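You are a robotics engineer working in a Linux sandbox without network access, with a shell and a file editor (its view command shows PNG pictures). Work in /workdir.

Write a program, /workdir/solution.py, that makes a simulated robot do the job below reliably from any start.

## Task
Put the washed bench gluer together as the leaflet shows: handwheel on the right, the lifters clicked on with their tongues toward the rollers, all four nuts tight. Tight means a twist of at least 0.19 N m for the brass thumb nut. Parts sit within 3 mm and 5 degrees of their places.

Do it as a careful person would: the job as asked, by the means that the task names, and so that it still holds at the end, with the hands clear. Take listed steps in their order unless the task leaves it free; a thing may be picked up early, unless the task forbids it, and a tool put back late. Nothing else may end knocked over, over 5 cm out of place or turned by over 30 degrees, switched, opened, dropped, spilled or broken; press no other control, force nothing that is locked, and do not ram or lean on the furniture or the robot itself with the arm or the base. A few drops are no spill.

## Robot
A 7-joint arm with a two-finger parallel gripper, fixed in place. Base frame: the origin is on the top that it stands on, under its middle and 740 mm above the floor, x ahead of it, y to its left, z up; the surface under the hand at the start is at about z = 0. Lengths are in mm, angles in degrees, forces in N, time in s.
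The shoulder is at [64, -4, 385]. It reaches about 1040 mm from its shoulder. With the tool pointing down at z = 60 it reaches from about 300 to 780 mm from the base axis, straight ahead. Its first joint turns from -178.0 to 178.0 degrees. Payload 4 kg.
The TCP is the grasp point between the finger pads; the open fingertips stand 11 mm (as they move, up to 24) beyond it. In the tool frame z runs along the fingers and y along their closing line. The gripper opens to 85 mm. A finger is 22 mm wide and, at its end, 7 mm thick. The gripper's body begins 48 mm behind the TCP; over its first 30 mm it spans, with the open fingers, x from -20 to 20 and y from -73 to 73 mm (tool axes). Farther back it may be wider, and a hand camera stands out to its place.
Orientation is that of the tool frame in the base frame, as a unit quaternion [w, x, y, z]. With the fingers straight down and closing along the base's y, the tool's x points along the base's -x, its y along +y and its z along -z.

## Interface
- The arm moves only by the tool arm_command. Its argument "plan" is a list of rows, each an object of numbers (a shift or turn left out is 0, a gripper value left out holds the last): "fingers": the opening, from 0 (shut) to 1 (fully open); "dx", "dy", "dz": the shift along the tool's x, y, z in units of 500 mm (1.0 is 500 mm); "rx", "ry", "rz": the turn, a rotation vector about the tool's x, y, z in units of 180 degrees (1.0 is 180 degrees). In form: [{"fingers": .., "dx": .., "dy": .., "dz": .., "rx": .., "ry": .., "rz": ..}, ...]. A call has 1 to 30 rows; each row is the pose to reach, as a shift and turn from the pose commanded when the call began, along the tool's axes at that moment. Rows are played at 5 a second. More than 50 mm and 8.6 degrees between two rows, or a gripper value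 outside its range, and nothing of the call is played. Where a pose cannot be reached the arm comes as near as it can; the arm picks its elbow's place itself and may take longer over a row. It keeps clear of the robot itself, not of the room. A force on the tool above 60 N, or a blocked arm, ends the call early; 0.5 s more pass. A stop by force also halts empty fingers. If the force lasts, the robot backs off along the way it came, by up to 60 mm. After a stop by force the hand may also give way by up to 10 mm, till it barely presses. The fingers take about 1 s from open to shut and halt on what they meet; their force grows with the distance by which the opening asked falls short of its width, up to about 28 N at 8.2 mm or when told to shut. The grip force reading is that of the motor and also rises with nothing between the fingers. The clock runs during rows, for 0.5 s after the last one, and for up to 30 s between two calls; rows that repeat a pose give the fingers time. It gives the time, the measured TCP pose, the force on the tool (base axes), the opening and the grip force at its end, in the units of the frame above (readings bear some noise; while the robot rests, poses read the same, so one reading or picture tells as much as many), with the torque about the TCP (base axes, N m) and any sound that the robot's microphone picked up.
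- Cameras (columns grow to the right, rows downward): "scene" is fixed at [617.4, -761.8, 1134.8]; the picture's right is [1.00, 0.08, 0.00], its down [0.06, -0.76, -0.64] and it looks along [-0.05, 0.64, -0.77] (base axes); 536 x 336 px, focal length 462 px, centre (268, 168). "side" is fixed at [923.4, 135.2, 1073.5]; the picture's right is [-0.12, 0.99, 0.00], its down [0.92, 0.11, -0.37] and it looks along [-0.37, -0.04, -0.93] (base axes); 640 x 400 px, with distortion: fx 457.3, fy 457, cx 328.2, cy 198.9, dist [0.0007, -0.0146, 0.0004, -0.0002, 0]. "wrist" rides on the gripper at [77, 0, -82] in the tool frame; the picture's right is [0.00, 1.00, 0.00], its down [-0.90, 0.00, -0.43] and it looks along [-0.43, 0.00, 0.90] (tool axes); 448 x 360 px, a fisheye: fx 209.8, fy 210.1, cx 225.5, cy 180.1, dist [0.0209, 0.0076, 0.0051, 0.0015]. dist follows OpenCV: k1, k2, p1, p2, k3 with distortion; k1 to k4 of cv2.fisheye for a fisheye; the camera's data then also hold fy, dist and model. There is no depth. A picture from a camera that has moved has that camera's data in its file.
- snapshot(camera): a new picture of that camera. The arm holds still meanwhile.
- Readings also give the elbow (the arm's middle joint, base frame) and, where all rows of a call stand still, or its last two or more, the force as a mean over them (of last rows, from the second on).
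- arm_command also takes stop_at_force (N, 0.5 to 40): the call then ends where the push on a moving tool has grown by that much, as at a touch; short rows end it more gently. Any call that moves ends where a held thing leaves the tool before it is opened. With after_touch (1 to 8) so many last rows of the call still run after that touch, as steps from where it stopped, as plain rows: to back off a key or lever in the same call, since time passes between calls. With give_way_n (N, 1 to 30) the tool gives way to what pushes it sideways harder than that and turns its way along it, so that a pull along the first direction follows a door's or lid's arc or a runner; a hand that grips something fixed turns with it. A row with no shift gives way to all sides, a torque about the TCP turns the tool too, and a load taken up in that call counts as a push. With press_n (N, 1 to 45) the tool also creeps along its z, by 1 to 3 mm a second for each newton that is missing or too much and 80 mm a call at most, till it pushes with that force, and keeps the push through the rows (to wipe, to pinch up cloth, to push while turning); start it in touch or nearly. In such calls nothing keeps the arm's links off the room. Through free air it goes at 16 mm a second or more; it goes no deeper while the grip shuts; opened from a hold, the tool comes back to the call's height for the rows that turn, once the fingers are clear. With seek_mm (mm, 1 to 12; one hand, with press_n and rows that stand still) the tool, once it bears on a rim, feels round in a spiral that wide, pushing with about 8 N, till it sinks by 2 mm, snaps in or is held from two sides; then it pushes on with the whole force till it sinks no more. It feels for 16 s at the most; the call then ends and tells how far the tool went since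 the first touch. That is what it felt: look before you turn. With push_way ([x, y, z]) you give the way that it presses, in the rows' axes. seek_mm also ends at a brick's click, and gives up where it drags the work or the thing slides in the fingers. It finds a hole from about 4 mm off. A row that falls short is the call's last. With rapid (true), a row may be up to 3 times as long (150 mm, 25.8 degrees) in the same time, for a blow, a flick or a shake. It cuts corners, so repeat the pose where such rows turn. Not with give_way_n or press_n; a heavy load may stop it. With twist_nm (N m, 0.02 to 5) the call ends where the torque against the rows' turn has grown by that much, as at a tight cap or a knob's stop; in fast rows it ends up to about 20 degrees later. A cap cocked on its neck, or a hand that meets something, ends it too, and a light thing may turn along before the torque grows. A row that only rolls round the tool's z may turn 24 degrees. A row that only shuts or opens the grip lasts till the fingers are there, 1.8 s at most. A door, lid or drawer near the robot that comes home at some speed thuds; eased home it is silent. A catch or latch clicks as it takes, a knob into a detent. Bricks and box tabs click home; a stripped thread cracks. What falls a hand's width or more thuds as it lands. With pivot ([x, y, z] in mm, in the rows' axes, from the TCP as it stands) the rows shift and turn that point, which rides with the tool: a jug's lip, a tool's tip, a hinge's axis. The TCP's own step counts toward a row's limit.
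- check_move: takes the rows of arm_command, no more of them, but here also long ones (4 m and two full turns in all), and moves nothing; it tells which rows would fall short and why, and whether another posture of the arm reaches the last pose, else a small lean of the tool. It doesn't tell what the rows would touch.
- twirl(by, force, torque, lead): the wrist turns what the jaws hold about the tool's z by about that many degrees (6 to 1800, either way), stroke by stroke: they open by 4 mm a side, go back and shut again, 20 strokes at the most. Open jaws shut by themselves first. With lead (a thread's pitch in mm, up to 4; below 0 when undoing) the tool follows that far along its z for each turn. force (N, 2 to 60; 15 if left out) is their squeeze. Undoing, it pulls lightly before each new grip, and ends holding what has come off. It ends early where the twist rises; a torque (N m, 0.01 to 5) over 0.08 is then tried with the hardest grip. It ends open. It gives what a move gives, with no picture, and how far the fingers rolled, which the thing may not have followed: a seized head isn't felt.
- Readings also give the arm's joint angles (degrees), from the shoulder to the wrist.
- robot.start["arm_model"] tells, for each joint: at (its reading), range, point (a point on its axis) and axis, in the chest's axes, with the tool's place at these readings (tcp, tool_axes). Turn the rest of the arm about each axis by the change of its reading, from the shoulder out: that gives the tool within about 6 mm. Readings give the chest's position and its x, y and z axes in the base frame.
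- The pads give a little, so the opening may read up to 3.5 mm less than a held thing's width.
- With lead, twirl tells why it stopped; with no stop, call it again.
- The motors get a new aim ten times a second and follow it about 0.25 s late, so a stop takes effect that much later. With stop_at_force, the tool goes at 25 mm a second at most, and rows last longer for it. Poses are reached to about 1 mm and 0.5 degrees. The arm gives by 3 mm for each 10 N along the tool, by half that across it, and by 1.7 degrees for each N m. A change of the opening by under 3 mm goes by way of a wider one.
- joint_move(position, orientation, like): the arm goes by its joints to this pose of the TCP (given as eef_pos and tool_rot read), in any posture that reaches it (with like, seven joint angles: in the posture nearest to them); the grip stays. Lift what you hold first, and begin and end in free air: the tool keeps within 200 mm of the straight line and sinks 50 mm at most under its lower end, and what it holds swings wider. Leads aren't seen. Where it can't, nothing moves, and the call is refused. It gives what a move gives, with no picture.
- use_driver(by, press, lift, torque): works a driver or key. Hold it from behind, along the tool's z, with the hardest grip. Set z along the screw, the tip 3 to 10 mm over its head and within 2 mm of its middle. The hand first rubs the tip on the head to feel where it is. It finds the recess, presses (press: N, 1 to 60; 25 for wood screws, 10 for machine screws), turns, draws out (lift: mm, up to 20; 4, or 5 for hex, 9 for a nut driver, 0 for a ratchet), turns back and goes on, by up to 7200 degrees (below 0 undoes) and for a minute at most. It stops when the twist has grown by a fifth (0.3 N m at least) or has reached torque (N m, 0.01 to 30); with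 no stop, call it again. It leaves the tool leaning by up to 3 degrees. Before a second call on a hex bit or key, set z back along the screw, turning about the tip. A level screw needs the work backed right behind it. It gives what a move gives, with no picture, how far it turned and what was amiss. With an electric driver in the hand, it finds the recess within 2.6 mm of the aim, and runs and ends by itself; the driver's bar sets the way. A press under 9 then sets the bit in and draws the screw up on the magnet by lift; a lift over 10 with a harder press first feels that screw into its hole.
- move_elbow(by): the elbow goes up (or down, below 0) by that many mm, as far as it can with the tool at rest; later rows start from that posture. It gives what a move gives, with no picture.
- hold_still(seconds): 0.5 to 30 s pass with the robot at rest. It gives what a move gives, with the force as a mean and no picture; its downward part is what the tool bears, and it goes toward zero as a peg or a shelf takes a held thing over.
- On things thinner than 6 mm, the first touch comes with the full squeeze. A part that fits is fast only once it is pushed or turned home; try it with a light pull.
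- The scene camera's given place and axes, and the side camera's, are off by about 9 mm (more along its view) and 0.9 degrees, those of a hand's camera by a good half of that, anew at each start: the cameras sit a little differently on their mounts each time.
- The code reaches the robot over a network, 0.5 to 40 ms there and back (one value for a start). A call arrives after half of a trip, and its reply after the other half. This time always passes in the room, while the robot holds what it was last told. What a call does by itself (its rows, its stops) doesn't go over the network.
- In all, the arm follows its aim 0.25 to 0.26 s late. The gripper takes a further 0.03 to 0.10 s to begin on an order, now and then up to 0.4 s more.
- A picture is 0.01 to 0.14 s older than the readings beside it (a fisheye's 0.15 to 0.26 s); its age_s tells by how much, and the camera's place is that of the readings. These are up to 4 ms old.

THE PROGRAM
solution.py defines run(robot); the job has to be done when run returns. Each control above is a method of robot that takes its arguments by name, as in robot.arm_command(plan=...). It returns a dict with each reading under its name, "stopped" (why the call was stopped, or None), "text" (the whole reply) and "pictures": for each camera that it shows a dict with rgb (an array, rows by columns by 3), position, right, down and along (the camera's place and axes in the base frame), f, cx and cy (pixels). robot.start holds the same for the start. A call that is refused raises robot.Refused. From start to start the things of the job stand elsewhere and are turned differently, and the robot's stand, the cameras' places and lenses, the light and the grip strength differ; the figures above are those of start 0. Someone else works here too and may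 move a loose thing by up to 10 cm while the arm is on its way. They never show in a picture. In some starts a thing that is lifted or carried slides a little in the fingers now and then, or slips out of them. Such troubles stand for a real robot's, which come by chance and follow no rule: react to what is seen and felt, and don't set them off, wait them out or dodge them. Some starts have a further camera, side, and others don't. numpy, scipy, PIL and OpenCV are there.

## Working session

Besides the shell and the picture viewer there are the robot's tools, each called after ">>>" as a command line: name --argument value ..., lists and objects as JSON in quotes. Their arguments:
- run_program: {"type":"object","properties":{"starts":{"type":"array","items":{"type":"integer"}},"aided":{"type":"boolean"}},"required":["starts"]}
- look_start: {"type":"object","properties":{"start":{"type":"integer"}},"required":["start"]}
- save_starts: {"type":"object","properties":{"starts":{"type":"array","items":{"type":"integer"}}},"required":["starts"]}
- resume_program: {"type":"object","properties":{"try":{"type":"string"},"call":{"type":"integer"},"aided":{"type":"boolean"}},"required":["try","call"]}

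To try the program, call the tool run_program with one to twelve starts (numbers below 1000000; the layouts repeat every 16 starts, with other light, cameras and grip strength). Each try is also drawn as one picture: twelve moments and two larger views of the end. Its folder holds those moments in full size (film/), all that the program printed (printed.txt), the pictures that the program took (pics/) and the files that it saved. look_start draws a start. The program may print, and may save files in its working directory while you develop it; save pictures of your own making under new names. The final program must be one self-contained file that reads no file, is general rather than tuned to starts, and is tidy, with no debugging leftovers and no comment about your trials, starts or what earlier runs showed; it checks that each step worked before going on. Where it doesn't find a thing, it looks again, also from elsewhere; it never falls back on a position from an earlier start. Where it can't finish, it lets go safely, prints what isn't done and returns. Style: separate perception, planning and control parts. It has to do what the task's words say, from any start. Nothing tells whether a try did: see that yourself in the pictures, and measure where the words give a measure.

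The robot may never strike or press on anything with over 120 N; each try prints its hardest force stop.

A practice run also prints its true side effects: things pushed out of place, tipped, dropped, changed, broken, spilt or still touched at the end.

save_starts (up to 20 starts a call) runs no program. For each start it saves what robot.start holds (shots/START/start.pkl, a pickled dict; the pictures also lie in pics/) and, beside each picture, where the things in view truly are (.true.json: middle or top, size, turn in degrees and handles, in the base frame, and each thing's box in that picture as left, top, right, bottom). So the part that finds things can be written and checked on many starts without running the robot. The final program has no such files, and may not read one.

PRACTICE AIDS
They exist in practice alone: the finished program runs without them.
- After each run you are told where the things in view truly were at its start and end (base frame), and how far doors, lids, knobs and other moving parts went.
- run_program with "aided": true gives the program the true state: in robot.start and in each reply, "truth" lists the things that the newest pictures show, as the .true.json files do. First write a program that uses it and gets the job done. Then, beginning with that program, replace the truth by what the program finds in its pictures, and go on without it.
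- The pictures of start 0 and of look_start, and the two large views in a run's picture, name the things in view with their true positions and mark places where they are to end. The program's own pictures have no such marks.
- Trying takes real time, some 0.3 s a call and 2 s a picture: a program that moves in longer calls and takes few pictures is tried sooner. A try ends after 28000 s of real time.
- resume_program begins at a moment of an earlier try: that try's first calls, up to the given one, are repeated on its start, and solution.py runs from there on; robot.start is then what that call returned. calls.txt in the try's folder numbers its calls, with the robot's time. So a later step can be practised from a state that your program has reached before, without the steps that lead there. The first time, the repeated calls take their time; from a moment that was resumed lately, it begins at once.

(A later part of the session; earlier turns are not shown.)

View /workdir/v/a.png

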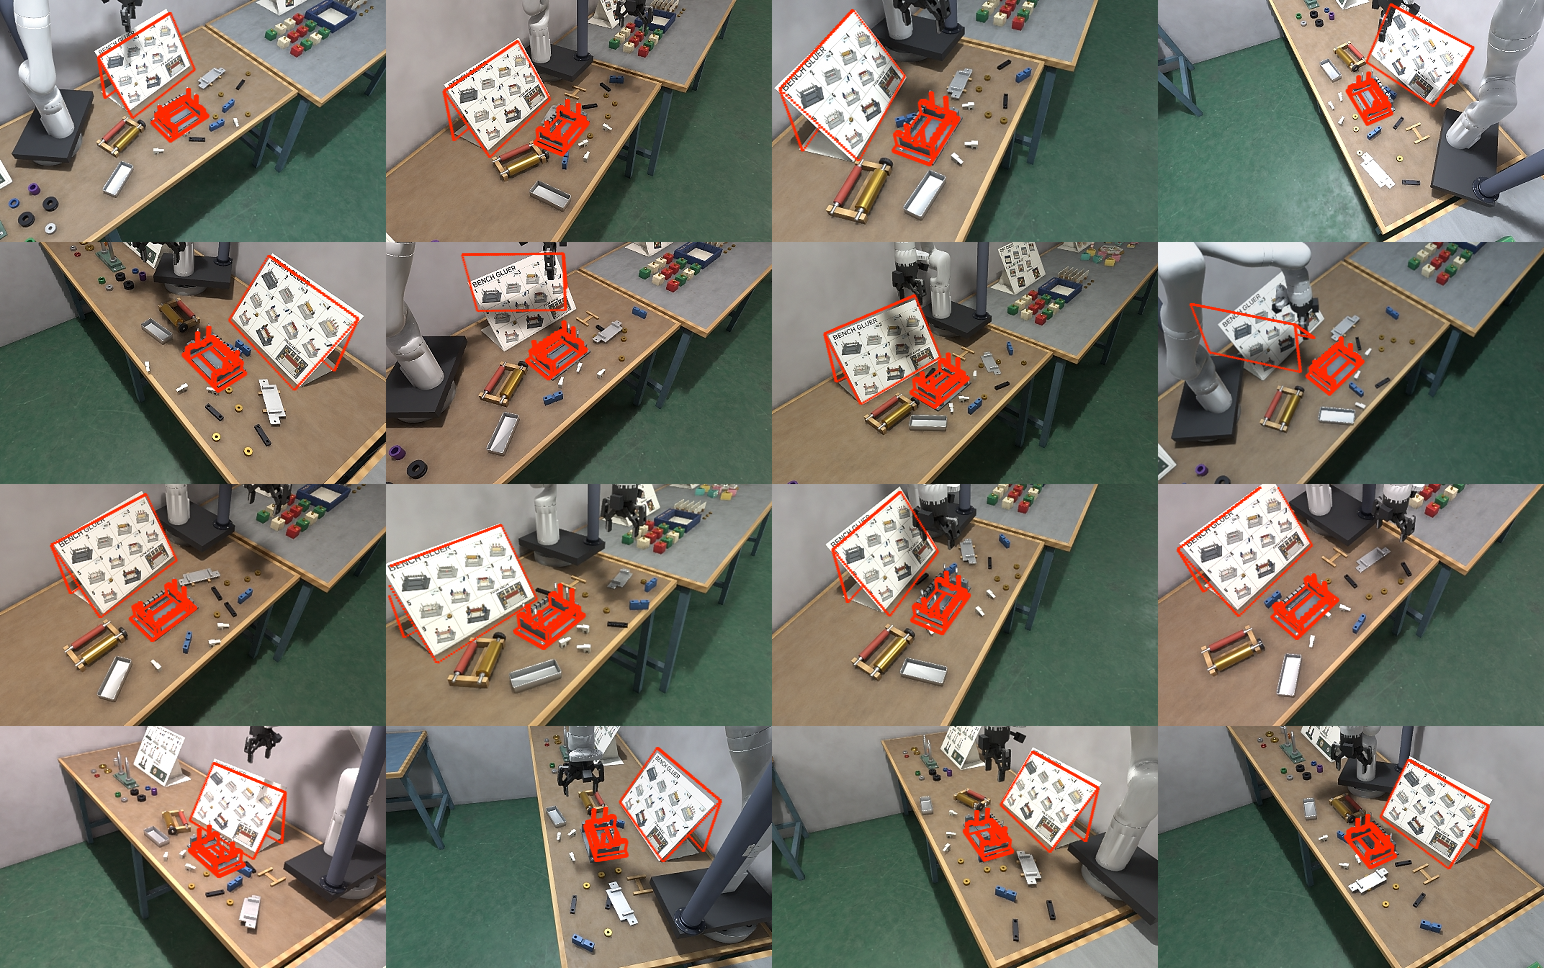

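```bash
cd /workdir && ls -la . src dev runs && cat src/a_head.py src/b_shape.py
```

```text
.:
total 48
drwxr-xr-x  9 agent agent 4096 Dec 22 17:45 .
drwxr-xr-x 22 root  root  4096 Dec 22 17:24 ..
drwxr-xr-x  2 agent agent 4096 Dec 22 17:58 dev
drwxr-xr-x  2 agent agent 4096 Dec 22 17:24 pics
drwxr-xr-x  8 agent agent 4096 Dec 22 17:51 runs
drwxr-xr-x 18 agent agent 4096 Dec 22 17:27 shots
-rw-r--r--  1 agent agent 4271 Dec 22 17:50 solution.py
drwxr-xr-x  2 agent agent 4096 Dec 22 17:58 src
drwxr-xr-x  3 agent agent 4096 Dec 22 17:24 start0
drwxr-xr-x  2 agent agent 4096 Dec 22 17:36 v

dev:
total 88
drwxr-xr-x 2 agent agent 4096 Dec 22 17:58 .
drwxr-xr-x 9 agent agent 4096 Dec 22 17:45 ..
-rw-r--r-- 1 agent agent 2696 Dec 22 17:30 base.py
-rw-r--r-- 1 agent agent 1027 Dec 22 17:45 c1.py
-rw-r--r-- 1 agent agent  888 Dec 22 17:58 core.py
-rw-r--r-- 1 agent agent 4872 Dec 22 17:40 core0.py
-rw-r--r-- 1 agent agent  887 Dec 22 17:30 e1.py
-rw-r--r-- 1 agent agent 1662 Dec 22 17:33 e2.py
-rw-r--r-- 1 agent agent 2085 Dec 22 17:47 e3.py
-rw-r--r-- 1 agent agent 1575 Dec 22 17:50 e4.py
-rw-r--r-- 1 agent agent 1128 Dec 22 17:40 f1.py
-rw-r--r-- 1 agent agent  698 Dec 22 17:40 f2.py
-rw-r--r-- 1 agent agent 1257 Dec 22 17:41 f3.py
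-rw-r--r-- 1 agent agent  600 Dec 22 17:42 f4.py
-rw-r--r-- 1 agent agent 3086 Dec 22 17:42 f5.py
-rw-r--r-- 1 agent agent  375 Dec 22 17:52 f6.py
-rw-r--r-- 1 agent agent 1857 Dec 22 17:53 f7.py
-rw-r--r-- 1 agent agent  660 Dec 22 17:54 f8.py
-rw-r--r-- 1 agent agent 1139 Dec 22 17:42 frame.pkl
-rw-r--r-- 1 agent agent  704 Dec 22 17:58 t1.py
-rw-r--r-- 1 agent agent 1810 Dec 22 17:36 vw.py

runs:
total 32
drwxr-xr-x 8 agent agent 4096 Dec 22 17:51 .
drwxr-xr-x 9 agent agent 4096 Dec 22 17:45 ..
drwxr-xr-x 3 agent agent 4096 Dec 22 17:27 002_start1
drwxr-xr-x 4 agent agent 4096 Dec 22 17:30 003_start0
drwxr-xr-x 4 agent agent 4096 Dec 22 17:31 004_start0
drwxr-xr-x 4 agent agent 4096 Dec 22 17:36 005_start0
drwxr-xr-x 4 agent agent 4096 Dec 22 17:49 006_start0
drwxr-xr-x 4 agent agent 4096 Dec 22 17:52 007_start0

src:
total 44
drwxr-xr-x 2 agent agent  4096 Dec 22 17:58 .
drwxr-xr-x 9 agent agent  4096 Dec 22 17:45 ..
-rw-r--r-- 1 agent agent  1402 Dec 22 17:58 a_head.py
-rw-r--r-- 1 agent agent  6733 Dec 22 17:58 b_shape.py
-rw-r--r-- 1 agent agent  7929 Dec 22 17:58 c_parts.py
-rw-r--r-- 1 agent agent 14852 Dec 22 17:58 d_percep.py
"""Puts the bench gluer together: trough, glue roller, lifters, feed table, blocks, feed roller, straps, nuts.

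Lengths are in mm.  A pose is a 4 x 4 matrix.  The file has four parts: models, perception, planning, control.
"""
import functools
import itertools

import cv2
import numpy as np
from scipy.spatial import cKDTree
from scipy.spatial.transform import Rotation

X, Y, Z = np.eye(3)


def unit(v):
    v = np.asarray(v, float)
    return v / (np.linalg.norm(v, axis=-1, keepdims=True) + 1e-12)


def turn(rotvec):
    return cv2.Rodrigues(np.asarray(rotvec, float))[0]


def turn_about(axis, degrees):
    return turn(np.asarray(axis, float) * np.radians(degrees))


def rotvec_of(R):
    return Rotation.from_matrix(R).as_rotvec()


def pose(p=(0, 0, 0), R=None):
    T = np.eye(4)
    T[:3, 3] = p
    if R is not None:
        T[:3, :3] = R
    return T


def flat_pose(x, y, z=0.0, yaw=0.0):
    return pose((x, y, z), turn_about(Z, yaw))


def inverse(T):
    return pose(-T[:3, :3].T @ T[:3, 3], T[:3, :3].T)


def apply(T, P):
    return np.asarray(P, float) @ T[:3, :3].T + T[:3, 3]


def shifted(T, d):
    return pose(T[:3, 3] + d, T[:3, :3])


def yaw_of(T):
    return np.degrees(np.arctan2(T[1, 0], T[0, 0]))


def angle_between(A, B):
    return np.degrees(np.linalg.norm(rotvec_of(A[:3, :3].T @ B[:3, :3])))


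def distance(A, B):
    return np.linalg.norm(A[:3, 3] - B[:3, 3])


# ====================================================================== models

class Box:
    """A convex solid with eight corners, indexed by their side in x, y and z."""

    def __init__(self, xs, ys, zs, paint="grey", corners=None):
        self.paint = paint
        c = np.array(list(itertools.product(sorted(xs), sorted(ys), sorted(zs))), float)
        self.corners = c if corners is None else corners(c)
        grid = self.corners.reshape(2, 2, 2, 3)
        self.faces = [np.moveaxis(grid, a, 0)[s] for a in range(3) for s in (0, 1)]
        middle = self.corners.mean(0)
        normals = unit([np.cross(f[1, 1] - f[0, 0], f[1, 0] - f[0, 1]) for f in self.faces])
        centres = np.array([f.mean((0, 1)) for f in self.faces])
        self.normals = normals * np.sign(((centres - middle) * normals).sum(1))[:, None]
        self.offsets = (centres * self.normals).sum(1)
        self.wire = np.vstack([self.corners] + [P for P, _ in self.edges(25.0)])

    def edges(self, step):
        grid = self.corners.reshape(2, 2, 2, 3)
        for axis in range(3):
            first, last = np.moveaxis(grid, axis, 0).reshape(2, 4, 3)
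            for a, b in zip(first, last):
                n = int(np.linalg.norm(b - a) / step + 0.37)
                if n:
                    yield a + (np.arange(n)[:, None] + 0.5) / n * (b - a), np.tile(unit(b - a), (n, 1))

    def skin(self, step):
        for f, normal in zip(self.faces, self.normals):
            n, m = (max(1, int(np.linalg.norm(e - f[0, 0]) / step + 0.6)) for e in (f[1, 0], f[0, 1]))
            u, v = (g.reshape(-1, 1) for g in np.meshgrid((np.arange(n) + 0.5) / n, (np.arange(m) + 0.5) / m))
            P = (1 - u) * ((1 - v) * f[0, 0] + v * f[0, 1]) + u * ((1 - v) * f[1, 0] + v * f[1, 1])
            yield P, np.tile(normal, (len(P), 1))


class Rod:
    """A cylinder along one of the model's axes."""

    def __init__(self, axis, through, span, radius, paint="steel"):
        self.paint, self.radius = paint, radius
        self.axis, self.u, self.v = np.roll(np.eye(3), -axis, 0)
        base = np.insert(np.array(through, float), axis, 0.0)
        self.ends = np.array([base + s * self.axis for s in sorted(span)])
        ring = self.ring(12)
        self.normals = np.vstack([ring, -self.axis, self.axis])
        self.offsets = np.r_[ring @ base + 0.966 * radius, -min(span), max(span)]
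        self.corners = self.wire = np.vstack([e + radius * ring for e in self.ends])

    def ring(self, n):
        a = np.arange(n)[:, None] * 2 * np.pi / n
        return np.cos(a) * self.u + np.sin(a) * self.v

    def stations(self, step):
        n = max(1, int(np.linalg.norm(self.ends[1] - self.ends[0]) / step + 0.37))
        return self.ends[0] + (np.arange(n)[:, None] + 0.5) / n * (self.ends[1] - self.ends[0])

    def edges(self, step):
        ring = self.ring(max(12, int(2 * np.pi * self.radius / step + 0.37)))
        for end in self.ends:
            yield end + self.radius * ring, np.cross(self.axis, ring)

    def outline(self, eye, step):
        """The two lines along which the mantle is seen edge-on from eye."""
        off = eye - self.ends[0]
        off = off - (off @ self.axis) * self.axis
        c = min(self.radius / (np.linalg.norm(off) + 1e-9), 0.99)
        toward = unit(off)
        P = self.stations(step)
        for side in (1, -1):
            n = c * toward + side * np.sqrt(1 - c * c) * np.cross(self.axis, toward)
            yield P + self.radius * n, np.tile(self.axis, (len(P), 1))

    def skin(self, step):
        ring = self.ring(max(8, int(2 * np.pi * self.radius / step)))
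        for p in self.stations(step):
            yield p + self.radius * ring, ring
        for end, sign in zip(self.ends, (-1, 1)):
            yield end + 0.7 * self.radius * ring, np.tile(sign * self.axis, (len(ring), 1))


class Shape:
    """A rigid thing: convex solids, and upright bores as (x, y, z of both mouths, radius)."""

    def __init__(self, solids, bores=(), step=3.0):
        self.solids, self.step = solids, step
        width = max(len(s.offsets) for s in solids)
        pick = [np.minimum(np.arange(width), len(s.offsets) - 1) for s in solids]
        self.normals = np.array([s.normals[i] for s, i in zip(solids, pick)])
        self.offsets = np.array([s.offsets[i] for s, i in zip(solids, pick)])
        self.corners = np.vstack([s.corners for s in solids])
        self.low, self.high = self.corners.min(0), self.corners.max(0)
        self.radius = np.linalg.norm(self.corners, axis=1).max()
        P, T = (np.vstack(a) for a in zip(*[e for s in solids for e in s.edges(step)]))
        keep = self.on_crease(P, T)
        mouths = [e for x, y, zs, r in bores for e in Rod(2, (x, y), zs, r).edges(step)]
        self.points = np.vstack([P[keep]] + [e[0] for e in mouths])
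        self.tangents = np.vstack([T[keep]] + [e[1] for e in mouths])
        skins = [(P, N, [s.paint] * len(P)) for s in solids for P, N in s.skin(1.5 * step)]
        P, N, paint = (np.concatenate(a) for a in zip(*skins))
        keep = self.clearance(P + 0.3 * N) > 0.1
        for x, y, _, r in bores:
            keep &= np.hypot(P[:, 0] - x, P[:, 1] - y) > r + 1.0
        self.skin, self.skin_normals, self.paint = P[keep], N[keep], paint[keep]
        self.hull = np.vstack([self.skin, self.points, self.corners])

    def clearance(self, P):
        """A lower bound of each point's distance from the shape; below 0 inside it."""
        d = (P @ self.normals.reshape(-1, 3).T).reshape(len(P), *self.offsets.shape) - self.offsets
        return d.max(2).min(1)

    def on_crease(self, P, T):
        """Tells true edges from seams where solids meet flush or lie inside each other."""
        u = unit(np.cross(T, np.eye(3)[np.abs(T).argmin(1)]))
        v = np.cross(T, u)
        angles = (np.arange(8) + 0.5) * np.pi / 4
        inside = sum(self.clearance(P + 0.25 * (np.cos(a) * u + np.sin(a) * v)) < 0 for a in angles)
        return (inside != 4) & (inside < 8)

    def edges(self, eye):
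        lines = [e for s in self.solids if isinstance(s, Rod) for e in s.outline(eye, self.step)]
        return np.vstack([self.points] + [e[0] for e in lines]), np.vstack([self.tangents] + [e[1] for e in lines])

    def hides(self, eye, P, grow=-0.15):
        """Which points lie behind or in the shape, seen from eye."""
        gap = self.offsets + grow - self.normals @ eye
        rate = ((P - eye) @ self.normals.reshape(-1, 3).T).reshape(len(P), *gap.shape)
        t = gap / np.where(np.abs(rate) < 1e-9, 1e-9, rate)
        enter = np.where(rate <= -1e-9, t, 0.0).max(2)
        leave = np.where(rate > -1e-9, t, 1.0).min(2)
        return (np.maximum(enter, 0.0) < np.minimum(leave, 1.0)).any(1)
```

```bash
cd /workdir && cat src/c_parts.py src/d_percep.py
```

```text
def frame_shape():
    """Origin on the bench under the rollers' axis; x to the right, y to the back."""
    solids = [Box((-107, 107), (-73.2, 57.3), (0, 10.4)), Box((-75, 75), (41, 49), (42.5, 57.8))]
    for k in (1, -1):
        wall = (70 * k, 85.8 * k)
        solids += [Box(wall, (-40.2, 53.8), (10.4, 43)), Box(wall, (-40.2, -5.5), (43, 52)),
                   Box(wall, (5.5, 53.8), (43, 52)), Box(wall, (-71.8, -40.2), (10.4, 63)),
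                   Rod(2, (78 * k, -56), (63, 72), 2.9), Box((-60, 60), (29.3 * k, 32.2 * k), (10.4, 16.5))]
        solids += [Rod(2, (78 * k, y), (52, 115), 3.8) for y in (-26, 26)]
        solids += [Box((x + 7.9 * k, x + 11.4 * k), (38.3, 51.5), (43, 62)) for x in (-42, 0, 42)]
    return Shape(solids, step=3.5)


def leaflet_shape():
    def sheet(foot):
        return Box((-215, 215), (0, 1), (0, 265), "paper",
                   lambda c: c + np.where(c[:, 2:] > 0, 55, foot) * Y)
    return Shape([sheet(-96), sheet(96)], step=9.0)


def trough_shape():
    walls = [Box((-67.6, 67.6), (28 * k, 26.3 * k), (2.5, 27.6)) for k in (1, -1)]
    ends = [Box((67.6 * k, 65.9 * k), (-26.3, 26.3), (2.5, 27.6)) for k in (1, -1)]
    return Shape([Box((-67.6, 67.6), (-28, 28), (0, 2.5))] + walls + ends)


def roller_shape(radius, collar, shaft, paint, wheel=()):
    return Shape([Rod(0, (0, 0), (-59.6, 59.6), radius, paint), Rod(0, (0, 0), (-68.4, 68.4), collar),
                  Rod(0, (0, 0), (-89.5, 89.5), shaft), *wheel])


def lifter_shape():
    def taper(c):
        c[:, 2] = np.where(c[:, 1] < -20, np.where(c[:, 2] > 18, 18.8, 18.0), c[:, 2])
        return c
    legs = [Box((-7, 7), (4 * k, 10 * k), (0, 10.5), "white") for k in (1, -1)]
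    return Shape([Box((-7, 7), (-10, 10), (10.5, 24), "white"), *legs,
                  Box((-5, 5), (-31, -10), (14, 21.3), "white", taper)], step=1.5)


def table_shape():
    fences = [Box((44.7 * k, 51.2 * k), (-16, 25.5), (5.3, 18.8), "white") for k in (1, -1)]
    plate = [Box((-86.8, 86.8), (-16, 14.8), (0, 5.3), "white"), Box((-61.8, 61.8), (14.8, 38.8), (0, 5.3), "white")]
    return Shape(plate + fences, [(x, 0, (0, 5.3), 3.4) for x in (-78, 78)])


def block_shape():
    halves = [Box((-7.9, 7.9), (4.2 * k, 34.8 * k), (25, 34), "blue") for k in (1, -1)]
    return Shape([Box((-7.9, 7.9), (-34.8, 34.8), (0, 25), "blue"), *halves],
                 [(0, y, (0, 34), 4.5) for y in (-26, 26)], 2.0)


def strap_shape():
    return Shape([Box((-7.9, 7.9), (-34.9, 34.9), (0, 11.9), "black")],
                 [(0, y, (0, 11.9), 4.5) for y in (-26, 26)], 2.0)


def nut_shape():
    return Shape([Rod(2, (0, 0), (0, 12), 12.1, "brass")], [(0, 0, (0, 12), 4.3)], 2.0)


def rest_shape(inner, outer, half, height, bar, bar_height):
    cheeks = [Box((inner * k, outer * k), (-half, half), (0, height), "wood") for k in (1, -1)]
    return Shape(cheeks + [Box((-inner, inner), (-bar, bar), (0, bar_height), "wood")])


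def fingertip(opening):
    """How far the fingertips stand beyond the TCP; they swing forward as they shut."""
    return np.sqrt(57.5 ** 2 - (opening / 2 - 5.5) ** 2) - 33.0


def hand_solids(opening):
    """The gripper and its camera in the tool frame."""
    tip, half = fingertip(opening), opening / 2
    solids = []
    for k in (1, -1):
        def lean(c):
            back = c[:, 2] < tip - 60
            c[back, 1] = k * np.where(np.abs(c[back, 1]) > half + 10, 66 + 0.07 * opening, 5)
            return c
        solids += [Box((-11, 11), (k * half, k * (half + 7.5)), (tip - 38, tip)),
                   Box((-7.5, 7.5), (k * (half + 7.5), k * (half + 14.5)), (tip - 44, tip - 6)),
                   Box((-15, 15), (k * half, k * (half + 17)), (tip - 46, tip - 38)),
                   Box((-19.5, 19.5), (k * half, k * (half + 34)), (-72, tip - 44), corners=lean),
                   Box((-19.5, 19.5), (0, k * (66 + 0.09 * opening)), (-100, -72))]
    return solids + [Box((-32, 32), (-30, 30), (-85, -50)), Box((-58, 40), (-44, 44), (-135, -80)),
                     Box((40, 103), (-17, 17), (-135, -84)), Box((-48, 48), (-48, 48), (-300, -135))]


@functools.lru_cache(maxsize=None)
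def _hand_shape(opening):
    return Shape(hand_solids(opening), step=8.0)


def hand_shape(opening):
    return _hand_shape(int(round(opening)))


class Grip:
    """Two opposite faces to hold: the closing axis, and the box between the faces."""

    def __init__(self, axis, low, high, cost=0.0, shifts=(0,)):
        self.axis, self.cost, self.shifts = np.eye(3)[axis], cost, shifts
        self.centre, self.half = np.add(low, high) / 2, np.subtract(high, low) / 2
        self.width = 2 * self.half[axis]


class Kind:
    """A sort of thing: its shape and paint, the turns that leave it the same, how it may lie and be held."""

    def __init__(self, name, shape, paint, count=1, twins=(), spin=None, heights=(0.0,), falls=(), grips=()):
        self.name, self.shape, self.paint, self.count = name, shape, paint, count
        self.spin, self.heights, self.grips = spin, heights, grips
        self.middle = (shape.low + shape.high) / 2 if spin is None else (shape.low + shape.high) / 2 * Z
        self.twins = [np.eye(4)] + [self.turned(axis, 180) for axis in twins]
        self.falls = [self.lying(self.turned(axis, angle)) for axis, angle in falls]

    def turned(self, axis, degrees):
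        return pose(self.middle, turn_about(axis, degrees)) @ pose(-self.middle)

    def lying(self, T):
        return shifted(T, -apply(T, self.shape.corners)[:, 2].min() * Z)


FRAME = Kind("frame", frame_shape(), "grey")
LEAFLET = Kind("leaflet", leaflet_shape(), "paper")
ROLLER_REST = Kind("roller rest", rest_shape(70, 86, 54, 28, 7, 10), "wood", twins=[Z])
TABLE_REST = Kind("feed table rest", rest_shape(30, 40, 38, 12, 5, 6), "wood", twins=[Z])
TROUGH = Kind("glue trough", trough_shape(), "grey", twins=[Z], falls=[(X, 90), (X, 180)],
              grips=[Grip(1, (-60, -28, 0), (60, 28, 28), 0, (0, -20, 20))])
GLUE_ROLLER = Kind("glue roller", roller_shape(20, 8, 4.9, "brass", [Rod(0, (0, 0), (89, 101), 20.2, "black")]),
                   "brass", spin=X, heights=(25.0, 20.0), grips=[Grip(1, (-55, -20, -20), (59, 20, 20))])
LIFTER = Kind("sheet lifter", lifter_shape(), "white", 3, falls=[(Y, 90), (Y, -90), (Y, 180), (X, -90)],
              grips=[Grip(0, (-7, -10, 0), (7, 10, 24)), Grip(1, (-5, -31, 12), (5, 10, 24), 6)])
TABLE = Kind("feed table", table_shape(), "white", heights=(12.0, 0.0), falls=[(Y, 180)],
             grips=[Grip(1, (-40, -16, 0), (40, 39, 5.3))]
             + [Grip(0, (x - 3, -16, 5.3), (x + 3, 25.5, 19), 2) for x in (-48, 48)])
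BLOCK = Kind("bearing block", block_shape(), "blue", 2, twins=[Z], falls=[(Y, 90), (Y, 180), (X, 90)],
             grips=[Grip(0, (-8, -35, 0), (8, 35, 34), 0, (0, -18, 18)), Grip(1, (-8, -35, 0), (8, 35, 34), 2)])
FEED_ROLLER = Kind("feed roller", roller_shape(12, 7, 4, "red"), "red", twins=[Z], spin=X, heights=(24.0, 12.0),
                   grips=[Grip(1, (-59, -12, -12), (59, 12, 12))])
STRAP = Kind("top strap", strap_shape(), "black", 2, twins=[Z, X, Y], falls=[(Y, 90)],
             grips=[Grip(0, (-8, -35, 0), (8, 35, 12), 0, (0, -18, 18)), Grip(1, (-8, -35, 0), (8, 35, 12), 2)])
NUT = Kind("thumb nut", nut_shape(), "brass", 4, twins=[X], spin=Z, falls=[(X, 90)],
           grips=[Grip(1, (-9, -12.3, 0), (9, 12.3, 12))])
PARTS = (TROUGH, GLUE_ROLLER, LIFTER, TABLE, BLOCK, FEED_ROLLER, STRAP, NUT)
STAND = Kind("robot stand", Shape([Box((-128, 128), (-128, 228), (0, 102)),
                                   Rod(2, (-70, 175), (102, 900), 45), Rod(2, (60, 0), (102, 440), 55)], step=9.0), "")


class Thing:
    """One thing of a kind, at a pose in the base frame."""

    def __init__(self, kind, T, score=1.0):
        self.kind, self.T, self.score = kind, T, score
        self.shape = kind.shape

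    @property
    def middle(self):
        return apply(self.T, self.kind.middle)


# ================================================================== perception

CAMERA_MOUNT = pose((77, 0, -82), turn_about(Y, -25.55) @ turn_about(Z, 90))


def ramp(x, low, high):
    return np.clip((x - low) / (high - low), 0, 1)


def paint_maps(rgb):
    """How much each pixel looks like each paint, judged against the brown of the bench."""
    log = np.log(cv2.GaussianBlur(rgb, (0, 0), 0.7) + 6)
    warm, green, light = log[..., 0] - log[..., 2], log[..., 1] - (log[..., 0] + log[..., 2]) / 2, log[..., 1]
    brown = (warm > 0.12) & (warm < 0.7) & (np.abs(green) < 0.1) & (light > np.log(45))
    if brown.sum() > 500:
        counts, edges = np.histogram(warm[brown], 58, (0.12, 0.7))
        brown &= np.abs(warm - edges[np.convolve(counts, np.hanning(11), "same").argmax()]) < 0.07
        warm, green = warm - np.median(warm[brown]), green - np.median(green[brown])
        light = light - np.percentile(light[brown], 65)
    else:
        warm, green, light = warm - 0.33, green - 0.02, light - np.log(130)
    blue = ramp(-warm, 0.6, 0.8) * ramp(green, 0.25, 0.15)
    grey = ramp(-warm, 0.09, 0.18) * (1 - blue) * ramp(np.abs(green), 0.18, 0.1)
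    glint = ramp(rgb[..., :2].min(2), 225, 245)
    return {"blue": blue, "grey": grey, "steel": grey,
            "bench": ramp(np.abs(warm), 0.2, 0.1) * ramp(np.abs(green), 0.1, 0.05),
            "black": grey * ramp(light, -0.3, -0.65),
            "white": grey * ramp(light, -0.65, -0.3),
            "paper": grey * ramp(light, 0.05, 0.35),
            "brass": np.maximum(ramp(warm, 0.25, 0.45) * ramp(green, 0.02, 0.08), 0.6 * glint),
            "red": ramp(warm, 0.2, 0.4) * ramp(green, -0.08, -0.18),
            "wood": ramp(warm, 0.06, 0.16) * ramp(warm, 0.7, 0.5) * ramp(green, -0.08, -0.03)}


def sample(image, uv, how=cv2.INTER_LINEAR):
    uv = np.asarray(uv, np.float32)
    if uv.ndim == 2:
        return sample(image, uv[None], how)[0] if len(uv) else np.zeros((0,) + image.shape[2:])
    return cv2.remap(image, uv[..., 0], uv[..., 1], how)


class View:
    """A picture and its camera.  A picture from the hand also knows the tool's pose and opening."""

    def __init__(self, picture, opening=None):
        self.rgb = picture["rgb"].astype(np.float32)
        u, _, vt = np.linalg.svd(np.array([picture[k] for k in ("right", "down", "along")]).T)
        self.given = pose(picture["position"], u @ vt)
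        self.focus = np.array([picture["f"], picture.get("fy", picture["f"])])
        self.centre = np.array([picture["cx"], picture["cy"]])
        self.fisheye = picture.get("model") == "fisheye"
        self.dist = np.array(picture.get("dist", np.zeros(5)), float)
        self.opening = opening
        self.correct(np.eye(4), np.zeros(3), 7)

    def correct(self, mount, offset, margin=3):
        """Applies the mount's error (camera frame) and the readings' offset (base frame)."""
        self.pose = shifted(self.given, offset) @ mount
        self.eye = self.pose[:3, 3]
        self.tool = shifted(self.given, offset) @ inverse(CAMERA_MOUNT)
        self.clear = np.zeros(self.rgb.shape[:2], np.float32)
        self.clear[4:-4, 4:-4] = 1
        if self.fisheye:
            v, u = np.indices(self.clear.shape)
            self.clear[np.hypot(u - self.centre[0], v - self.centre[1]) > 1.07 * self.focus[0]] = 0
        if self.opening is not None:
            self.clear *= 1 - self.silhouette(hand_shape(self.opening).solids[:-2], self.tool, margin)

    def paints(self):
        return paint_maps(self.rgb)

    def project(self, P):
        Q = (P - self.pose[:3, 3]) @ self.pose[:3, :3]
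        k = self.dist
        if self.fisheye:
            r = np.hypot(Q[..., 0], Q[..., 1]) + 1e-9
            a = np.minimum(np.arctan2(r, Q[..., 2]), 1.45)
            scale = a * np.polyval([k[3], k[2], k[1], k[0], 1], a * a) / r
        else:
            depth = np.maximum(Q[..., 2], 1.0)
            scale = np.polyval([k[4], k[1], k[0], 1], np.minimum((Q[..., :2] ** 2).sum(-1) / depth ** 2, 1.0)) / depth
        return Q[..., :2] * scale[..., None] * self.focus + self.centre

    def silhouette(self, solids, T, margin):
        mask = np.zeros(self.rgb.shape[:2], np.uint8)
        for solid in solids:
            uv = np.clip(self.project(apply(T, solid.wire)), -3000, 3000)
            cv2.fillConvexPoly(mask, cv2.convexHull(uv.round().astype(np.int32)), 1)
        return cv2.dilate(mask, np.ones((2 * margin + 1,) * 2, np.uint8))

    def sees(self, P, blockers=()):
        """Which points are in the picture and hidden neither by the hand nor by the given things."""
        seen = sample(self.clear, self.project(P)) > 0.99
        for thing in blockers:
            back = inverse(thing.T)
            eye, Q = apply(back, self.eye), apply(back, P)
            ray = unit(Q - eye)
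            near = seen & (np.linalg.norm(eye - (ray @ eye)[:, None] * ray, axis=1) < thing.shape.radius + 1)
            if near.any():
                seen[near] = ~thing.shape.hides(eye, Q[near], -0.1)
        return seen


def visible_edges(shape, T, view, blockers):
    """The shape's edge points that the view shows, their directions, and a weight that is low where edges crowd."""
    eye = apply(inverse(T), view.eye)
    P, along = shape.edges(eye)
    keep = ~shape.hides(eye, P)
    keep[keep] = view.sees(apply(T, P[keep]), blockers)
    P, along = P[keep], along[keep]
    uv = view.project(apply(T, P))
    step = view.project(apply(T, P + 0.1 * along)) - uv
    t = unit(step)
    weight = np.minimum(np.linalg.norm(step, axis=1) * 10 * shape.step / 2.5, 1.0)
    i, j = cKDTree(uv).query_pairs(3.5, output_type="ndarray").T
    across = np.abs((uv[i] - uv[j])[:, 0] * t[i, 1] - (uv[i] - uv[j])[:, 1] * t[i, 0])
    close = (across > 0.5) & (across < 2.2) & (np.abs((t[i] * t[j]).sum(1)) > 0.95)
    weight[np.union1d(i[close], j[close])] *= 0.2
    return P, along, weight


def measure_edges(view, W, along, reach):
    """Looks across each edge point for a step in colour: the picture's normal, the offset and the contrast."""
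    uv = view.project(W)
    t = unit(view.project(W + 0.1 * along) - uv)
    n = np.c_[-t[:, 1], t[:, 0]]
    s = np.arange(-reach - 1.25, reach + 1.26, 0.25)
    lines = uv[:, None] + s[:, None] * n[:, None]
    profile = sum(sample(view.rgb, lines + k * t[:, None], cv2.INTER_CUBIC) for k in (-1, 0, 1)) / 3
    step, s = np.linalg.norm(profile[:, 6:] - profile[:, :-6], axis=2), s[3:-3]
    peak = (step[:, 1:-1] >= step[:, 2:]) & (step[:, 1:-1] > step[:, :-2])
    merit = np.where(peak, np.sqrt(step[:, 1:-1]) * np.exp(-(s[1:-1] / reach) ** 2), 0)
    rows, i = np.arange(len(W)), merit.argmax(1) + 1
    a, b, c = step[rows, i - 1], step[rows, i], step[rows, i + 1]
    offset = s[i] + np.clip(0.125 * (a - c) / np.minimum(a - 2 * b + c, -1e-6), -0.2, 0.2)
    contrast = np.where(merit.max(1) > 0, b / (np.linalg.norm(profile[rows, i + 3], axis=1) + 60), 0)
    return n, offset, contrast


def fit_pose(shape, T, views, slack, blockers=(), reaches=(4, 3, 2, 1.5), axes=np.eye(3), pivot=None, mount=None):
    """Moves the shape till its edges lie on those in the pictures.

    slack: how far it may be off along (mm) and about (degrees) the given axes.
    With mount, the hand camera's mounting error is fitted too, and returned with the pose.
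    """
    pivot = (shape.low + shape.high) / 2 if pivot is None else pivot
    spread = np.r_[slack[:3], np.radians(slack[3:]), [6.0] * 3, [np.radians(1.0)] * 3]
    size = 6 if mount is None else 12
    prior, moved = 1 / np.maximum(spread[:size], 1e-6) ** 2, np.zeros(size)
    for round_, reach in enumerate(reaches):
        if round_ % 2 == 0:
            edges = [visible_edges(shape, T, view, blockers) for view in views]
        centre, rows = apply(T, pivot), []
        for view, (P, along, weight) in zip(views, edges):
            if len(P) < 5:
                continue
            W = apply(T, P)
            n, offset, contrast = measure_edges(view, W, along @ T[:3, :3].T, reach)
            uv = view.project(W)
            g = np.stack([((view.project(W + 0.01 * e) - uv) * n).sum(1) * 100 for e in np.eye(3)], 1)
            R = view.pose[:3, :3]
            rows.append(np.c_[g @ axes, np.cross(W - centre, g) @ axes, -g @ R, -np.cross(W - view.eye, g) @ R,
                              offset, weight * ramp(contrast, 0.03, 0.14)])
        if not rows:
            break
        rows = np.vstack(rows)
        J, offset, weight, x = rows[:, :size], rows[:, 12], rows[:, 13], np.zeros(size)
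        for i in range(5):
            w = weight / (1 + ((offset - J @ x) / (reach * (0.25 if i else 1.0))) ** 2)
            x = np.linalg.solve(J.T @ (J * w[:, None]) + np.diag(prior), J.T @ (w * offset) - prior * moved)
        moved += x
        T = pose(centre + axes @ x[:3], turn(axes @ x[3:6])) @ pose(-centre) @ T
        if mount is not None:
            change = pose(x[6:9], turn(x[9:]))
            mount = mount @ change
            for view in views:
                view.pose = view.pose @ change
                view.eye = view.pose[:3, 3]
    return T if mount is None else (T, mount)


def evidence(shape, T, views, blockers=()):
    """The share of the shape's visible edges that the pictures show, the share of its skin in the right paint,
    and the share of it that the best view shows at all."""
    found = total = painted = skin = shown = 0.0
    for view in views:
        P, along, weight = visible_edges(shape, T, view, blockers)
        if len(P) < 5:
            continue
        _, offset, contrast = measure_edges(view, apply(T, P), along @ T[:3, :3].T, 2.0)
        found += (weight * ramp(contrast, 0.04, 0.1) * ramp(np.abs(offset), 1.3, 0.6)).sum()
        total += weight.sum()
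        eye = apply(inverse(T), view.eye)
        facing = (unit(eye - shape.skin) * shape.skin_normals).sum(1)
        front = np.flatnonzero(facing > 0.15)
        front = front[~shape.hides(eye, shape.skin[front])]
        seen = front[view.sees(apply(T, shape.skin[front]), blockers)]
        shown = max(shown, facing[seen].sum() / (facing[front].sum() + 1e-9))
        area = facing / ((shape.skin - eye) ** 2).sum(1)
        for paint in set(shape.paint[seen]):
            i = seen[shape.paint[seen] == paint]
            painted += area[i] @ sample(view.paints[paint], view.project(apply(T, shape.skin[i])))
            skin += area[i].sum()
    return found / (total + 3.0), painted / (skin + 1e-12), shown


class Chart:
    """The bench seen from straight above: the views' paints, laid on level planes and averaged."""

    def __init__(self, views, centre, half, cell, blockers=()):
        self.views, self.cell, self.layers = views, cell, {}
        self.grid = np.stack(np.meshgrid(*[c + np.arange(-half, half + cell / 2, cell) for c in centre[:2]]), -1)
        self.clear = [v.clear * np.prod([1 - v.silhouette(b.shape.solids, b.T, 0) for b in blockers], 0)
                      for v in views]

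    def layer(self, paint, z):
        if (paint, z) not in self.layers:
            P = np.dstack([self.grid, np.full(self.grid.shape[:2], z)])
            total, weight = 0.0, 1e-3
            for view, clear in zip(self.views, self.clear):
                uv, off = view.project(P), view.eye - P
                span = np.linalg.norm(off, axis=-1)
                w = sample(clear.astype(np.float32), uv) * (view.focus[0] / span) ** 2 * (off[..., 2] / span) ** 2
                total, weight = total + w * sample(view.paints[paint], uv), weight + w
            self.layers[paint, z] = (total / weight).astype(np.float32)
        return self.layers[paint, z]

    def best_places(self, paint, stencil, yaws, count, apart, least):
        """The level poses at which a stencil (points with weights) answers best to a paint."""
        P, weights = stencil
        r = int(np.linalg.norm(P[:, :2], axis=1).max() / self.cell) + 1
        answers = []
        for yaw in yaws:
            ij = ((P @ turn_about(Z, yaw).T)[:, :2] / self.cell).round().astype(int) + r
            answer = 0.0
            for z in np.unique(P[:, 2]):
                kernel, on = np.zeros((2 * r + 1,) * 2, np.float32), P[:, 2] == z
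                np.add.at(kernel, (ij[on, 1], ij[on, 0]), weights[on])
                answer = answer + cv2.filter2D(self.layer(paint, z), -1, kernel, borderType=cv2.BORDER_CONSTANT)
            answers.append(answer)
        answers = np.array(answers)
        best, places = answers.max(0), []
        while len(places) < count and best.max() > least:
            i, j = np.unravel_index(best.argmax(), best.shape)
            places.append((flat_pose(*self.grid[i, j], 0, yaws[answers[:, i, j].argmax()]), float(best[i, j])))
            best[np.linalg.norm(self.grid - self.grid[i, j], axis=-1) < apart] = -1
        return places


def outline_stencil(kind, lie, cell, rim):
    """Points with positive weight over the thing's footprint and with negative weight just around it."""
    painted = Shape([s for s in kind.shape.solids if s.paint == kind.paint], step=50.0)
    corners = apply(lie, painted.corners)
    low, high = corners.min(0), corners.max(0)
    step = 0.7 * cell
    x, y = np.meshgrid(*[np.arange(low[i] - rim - step / 2, high[i] + rim + step, step) for i in (0, 1)])
    P = np.c_[x.ravel(), y.ravel(), np.full(x.size, round(0.4 * low[2] + 0.6 * min(high[2], 40)))]
    back = inverse(lie)
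    inside = painted.hides(apply(back, 1e5 * Z), apply(back, P - 100 * Z), 0.0)
    gap = cv2.distanceTransform((~inside).reshape(x.shape).astype(np.uint8), cv2.DIST_L2, 3).ravel() * step
    around = (gap > cell) & (gap <= rim + cell)
    weights = inside / inside.sum() - 0.8 * around / around.sum()
    return P[weights != 0], weights[weights != 0]


def leaflet_stencil():
    heights = np.array([25.0, 90.0, 170.0, 240.0])
    def sheet(xs, zs):
        return np.array([(x, -96 + z * 151 / 265, z) for x in xs for z in zs])
    on = sheet(np.linspace(-200, 200, 21), heights)
    off = np.vstack([sheet((-250, -235, 235, 250), heights), sheet(np.linspace(-200, 200, 9), (290.0,)),
                     [(x, -115, 0) for x in np.linspace(-200, 200, 9)]])
    return np.vstack([on, off]), np.r_[np.full(len(on), 1 / len(on)), np.full(len(off), -0.8 / len(off))]


LEVEL = np.array([8.0, 8.0, 0.0, 0.0, 0.0, 10.0])


def guess_frames(views, centre, half):
    """Rough level poses of the frame, the likeliest first; each may be turned by half a turn."""
    stencil = outline_stencil(FRAME, np.eye(4), 6.0, 40.0)
    return Chart(views, centre, half, 6.0).best_places("grey", stencil, np.arange(0, 180, 5.0), 4, 120, 0.25)


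def guess_leaflet(views, centre, half):
    places = Chart(views, centre, half, 10.0).best_places("paper", leaflet_stencil(), np.arange(0, 360, 6.0), 1, 1, 0.2)
    return places[0] if places else (None, 0.0)
```

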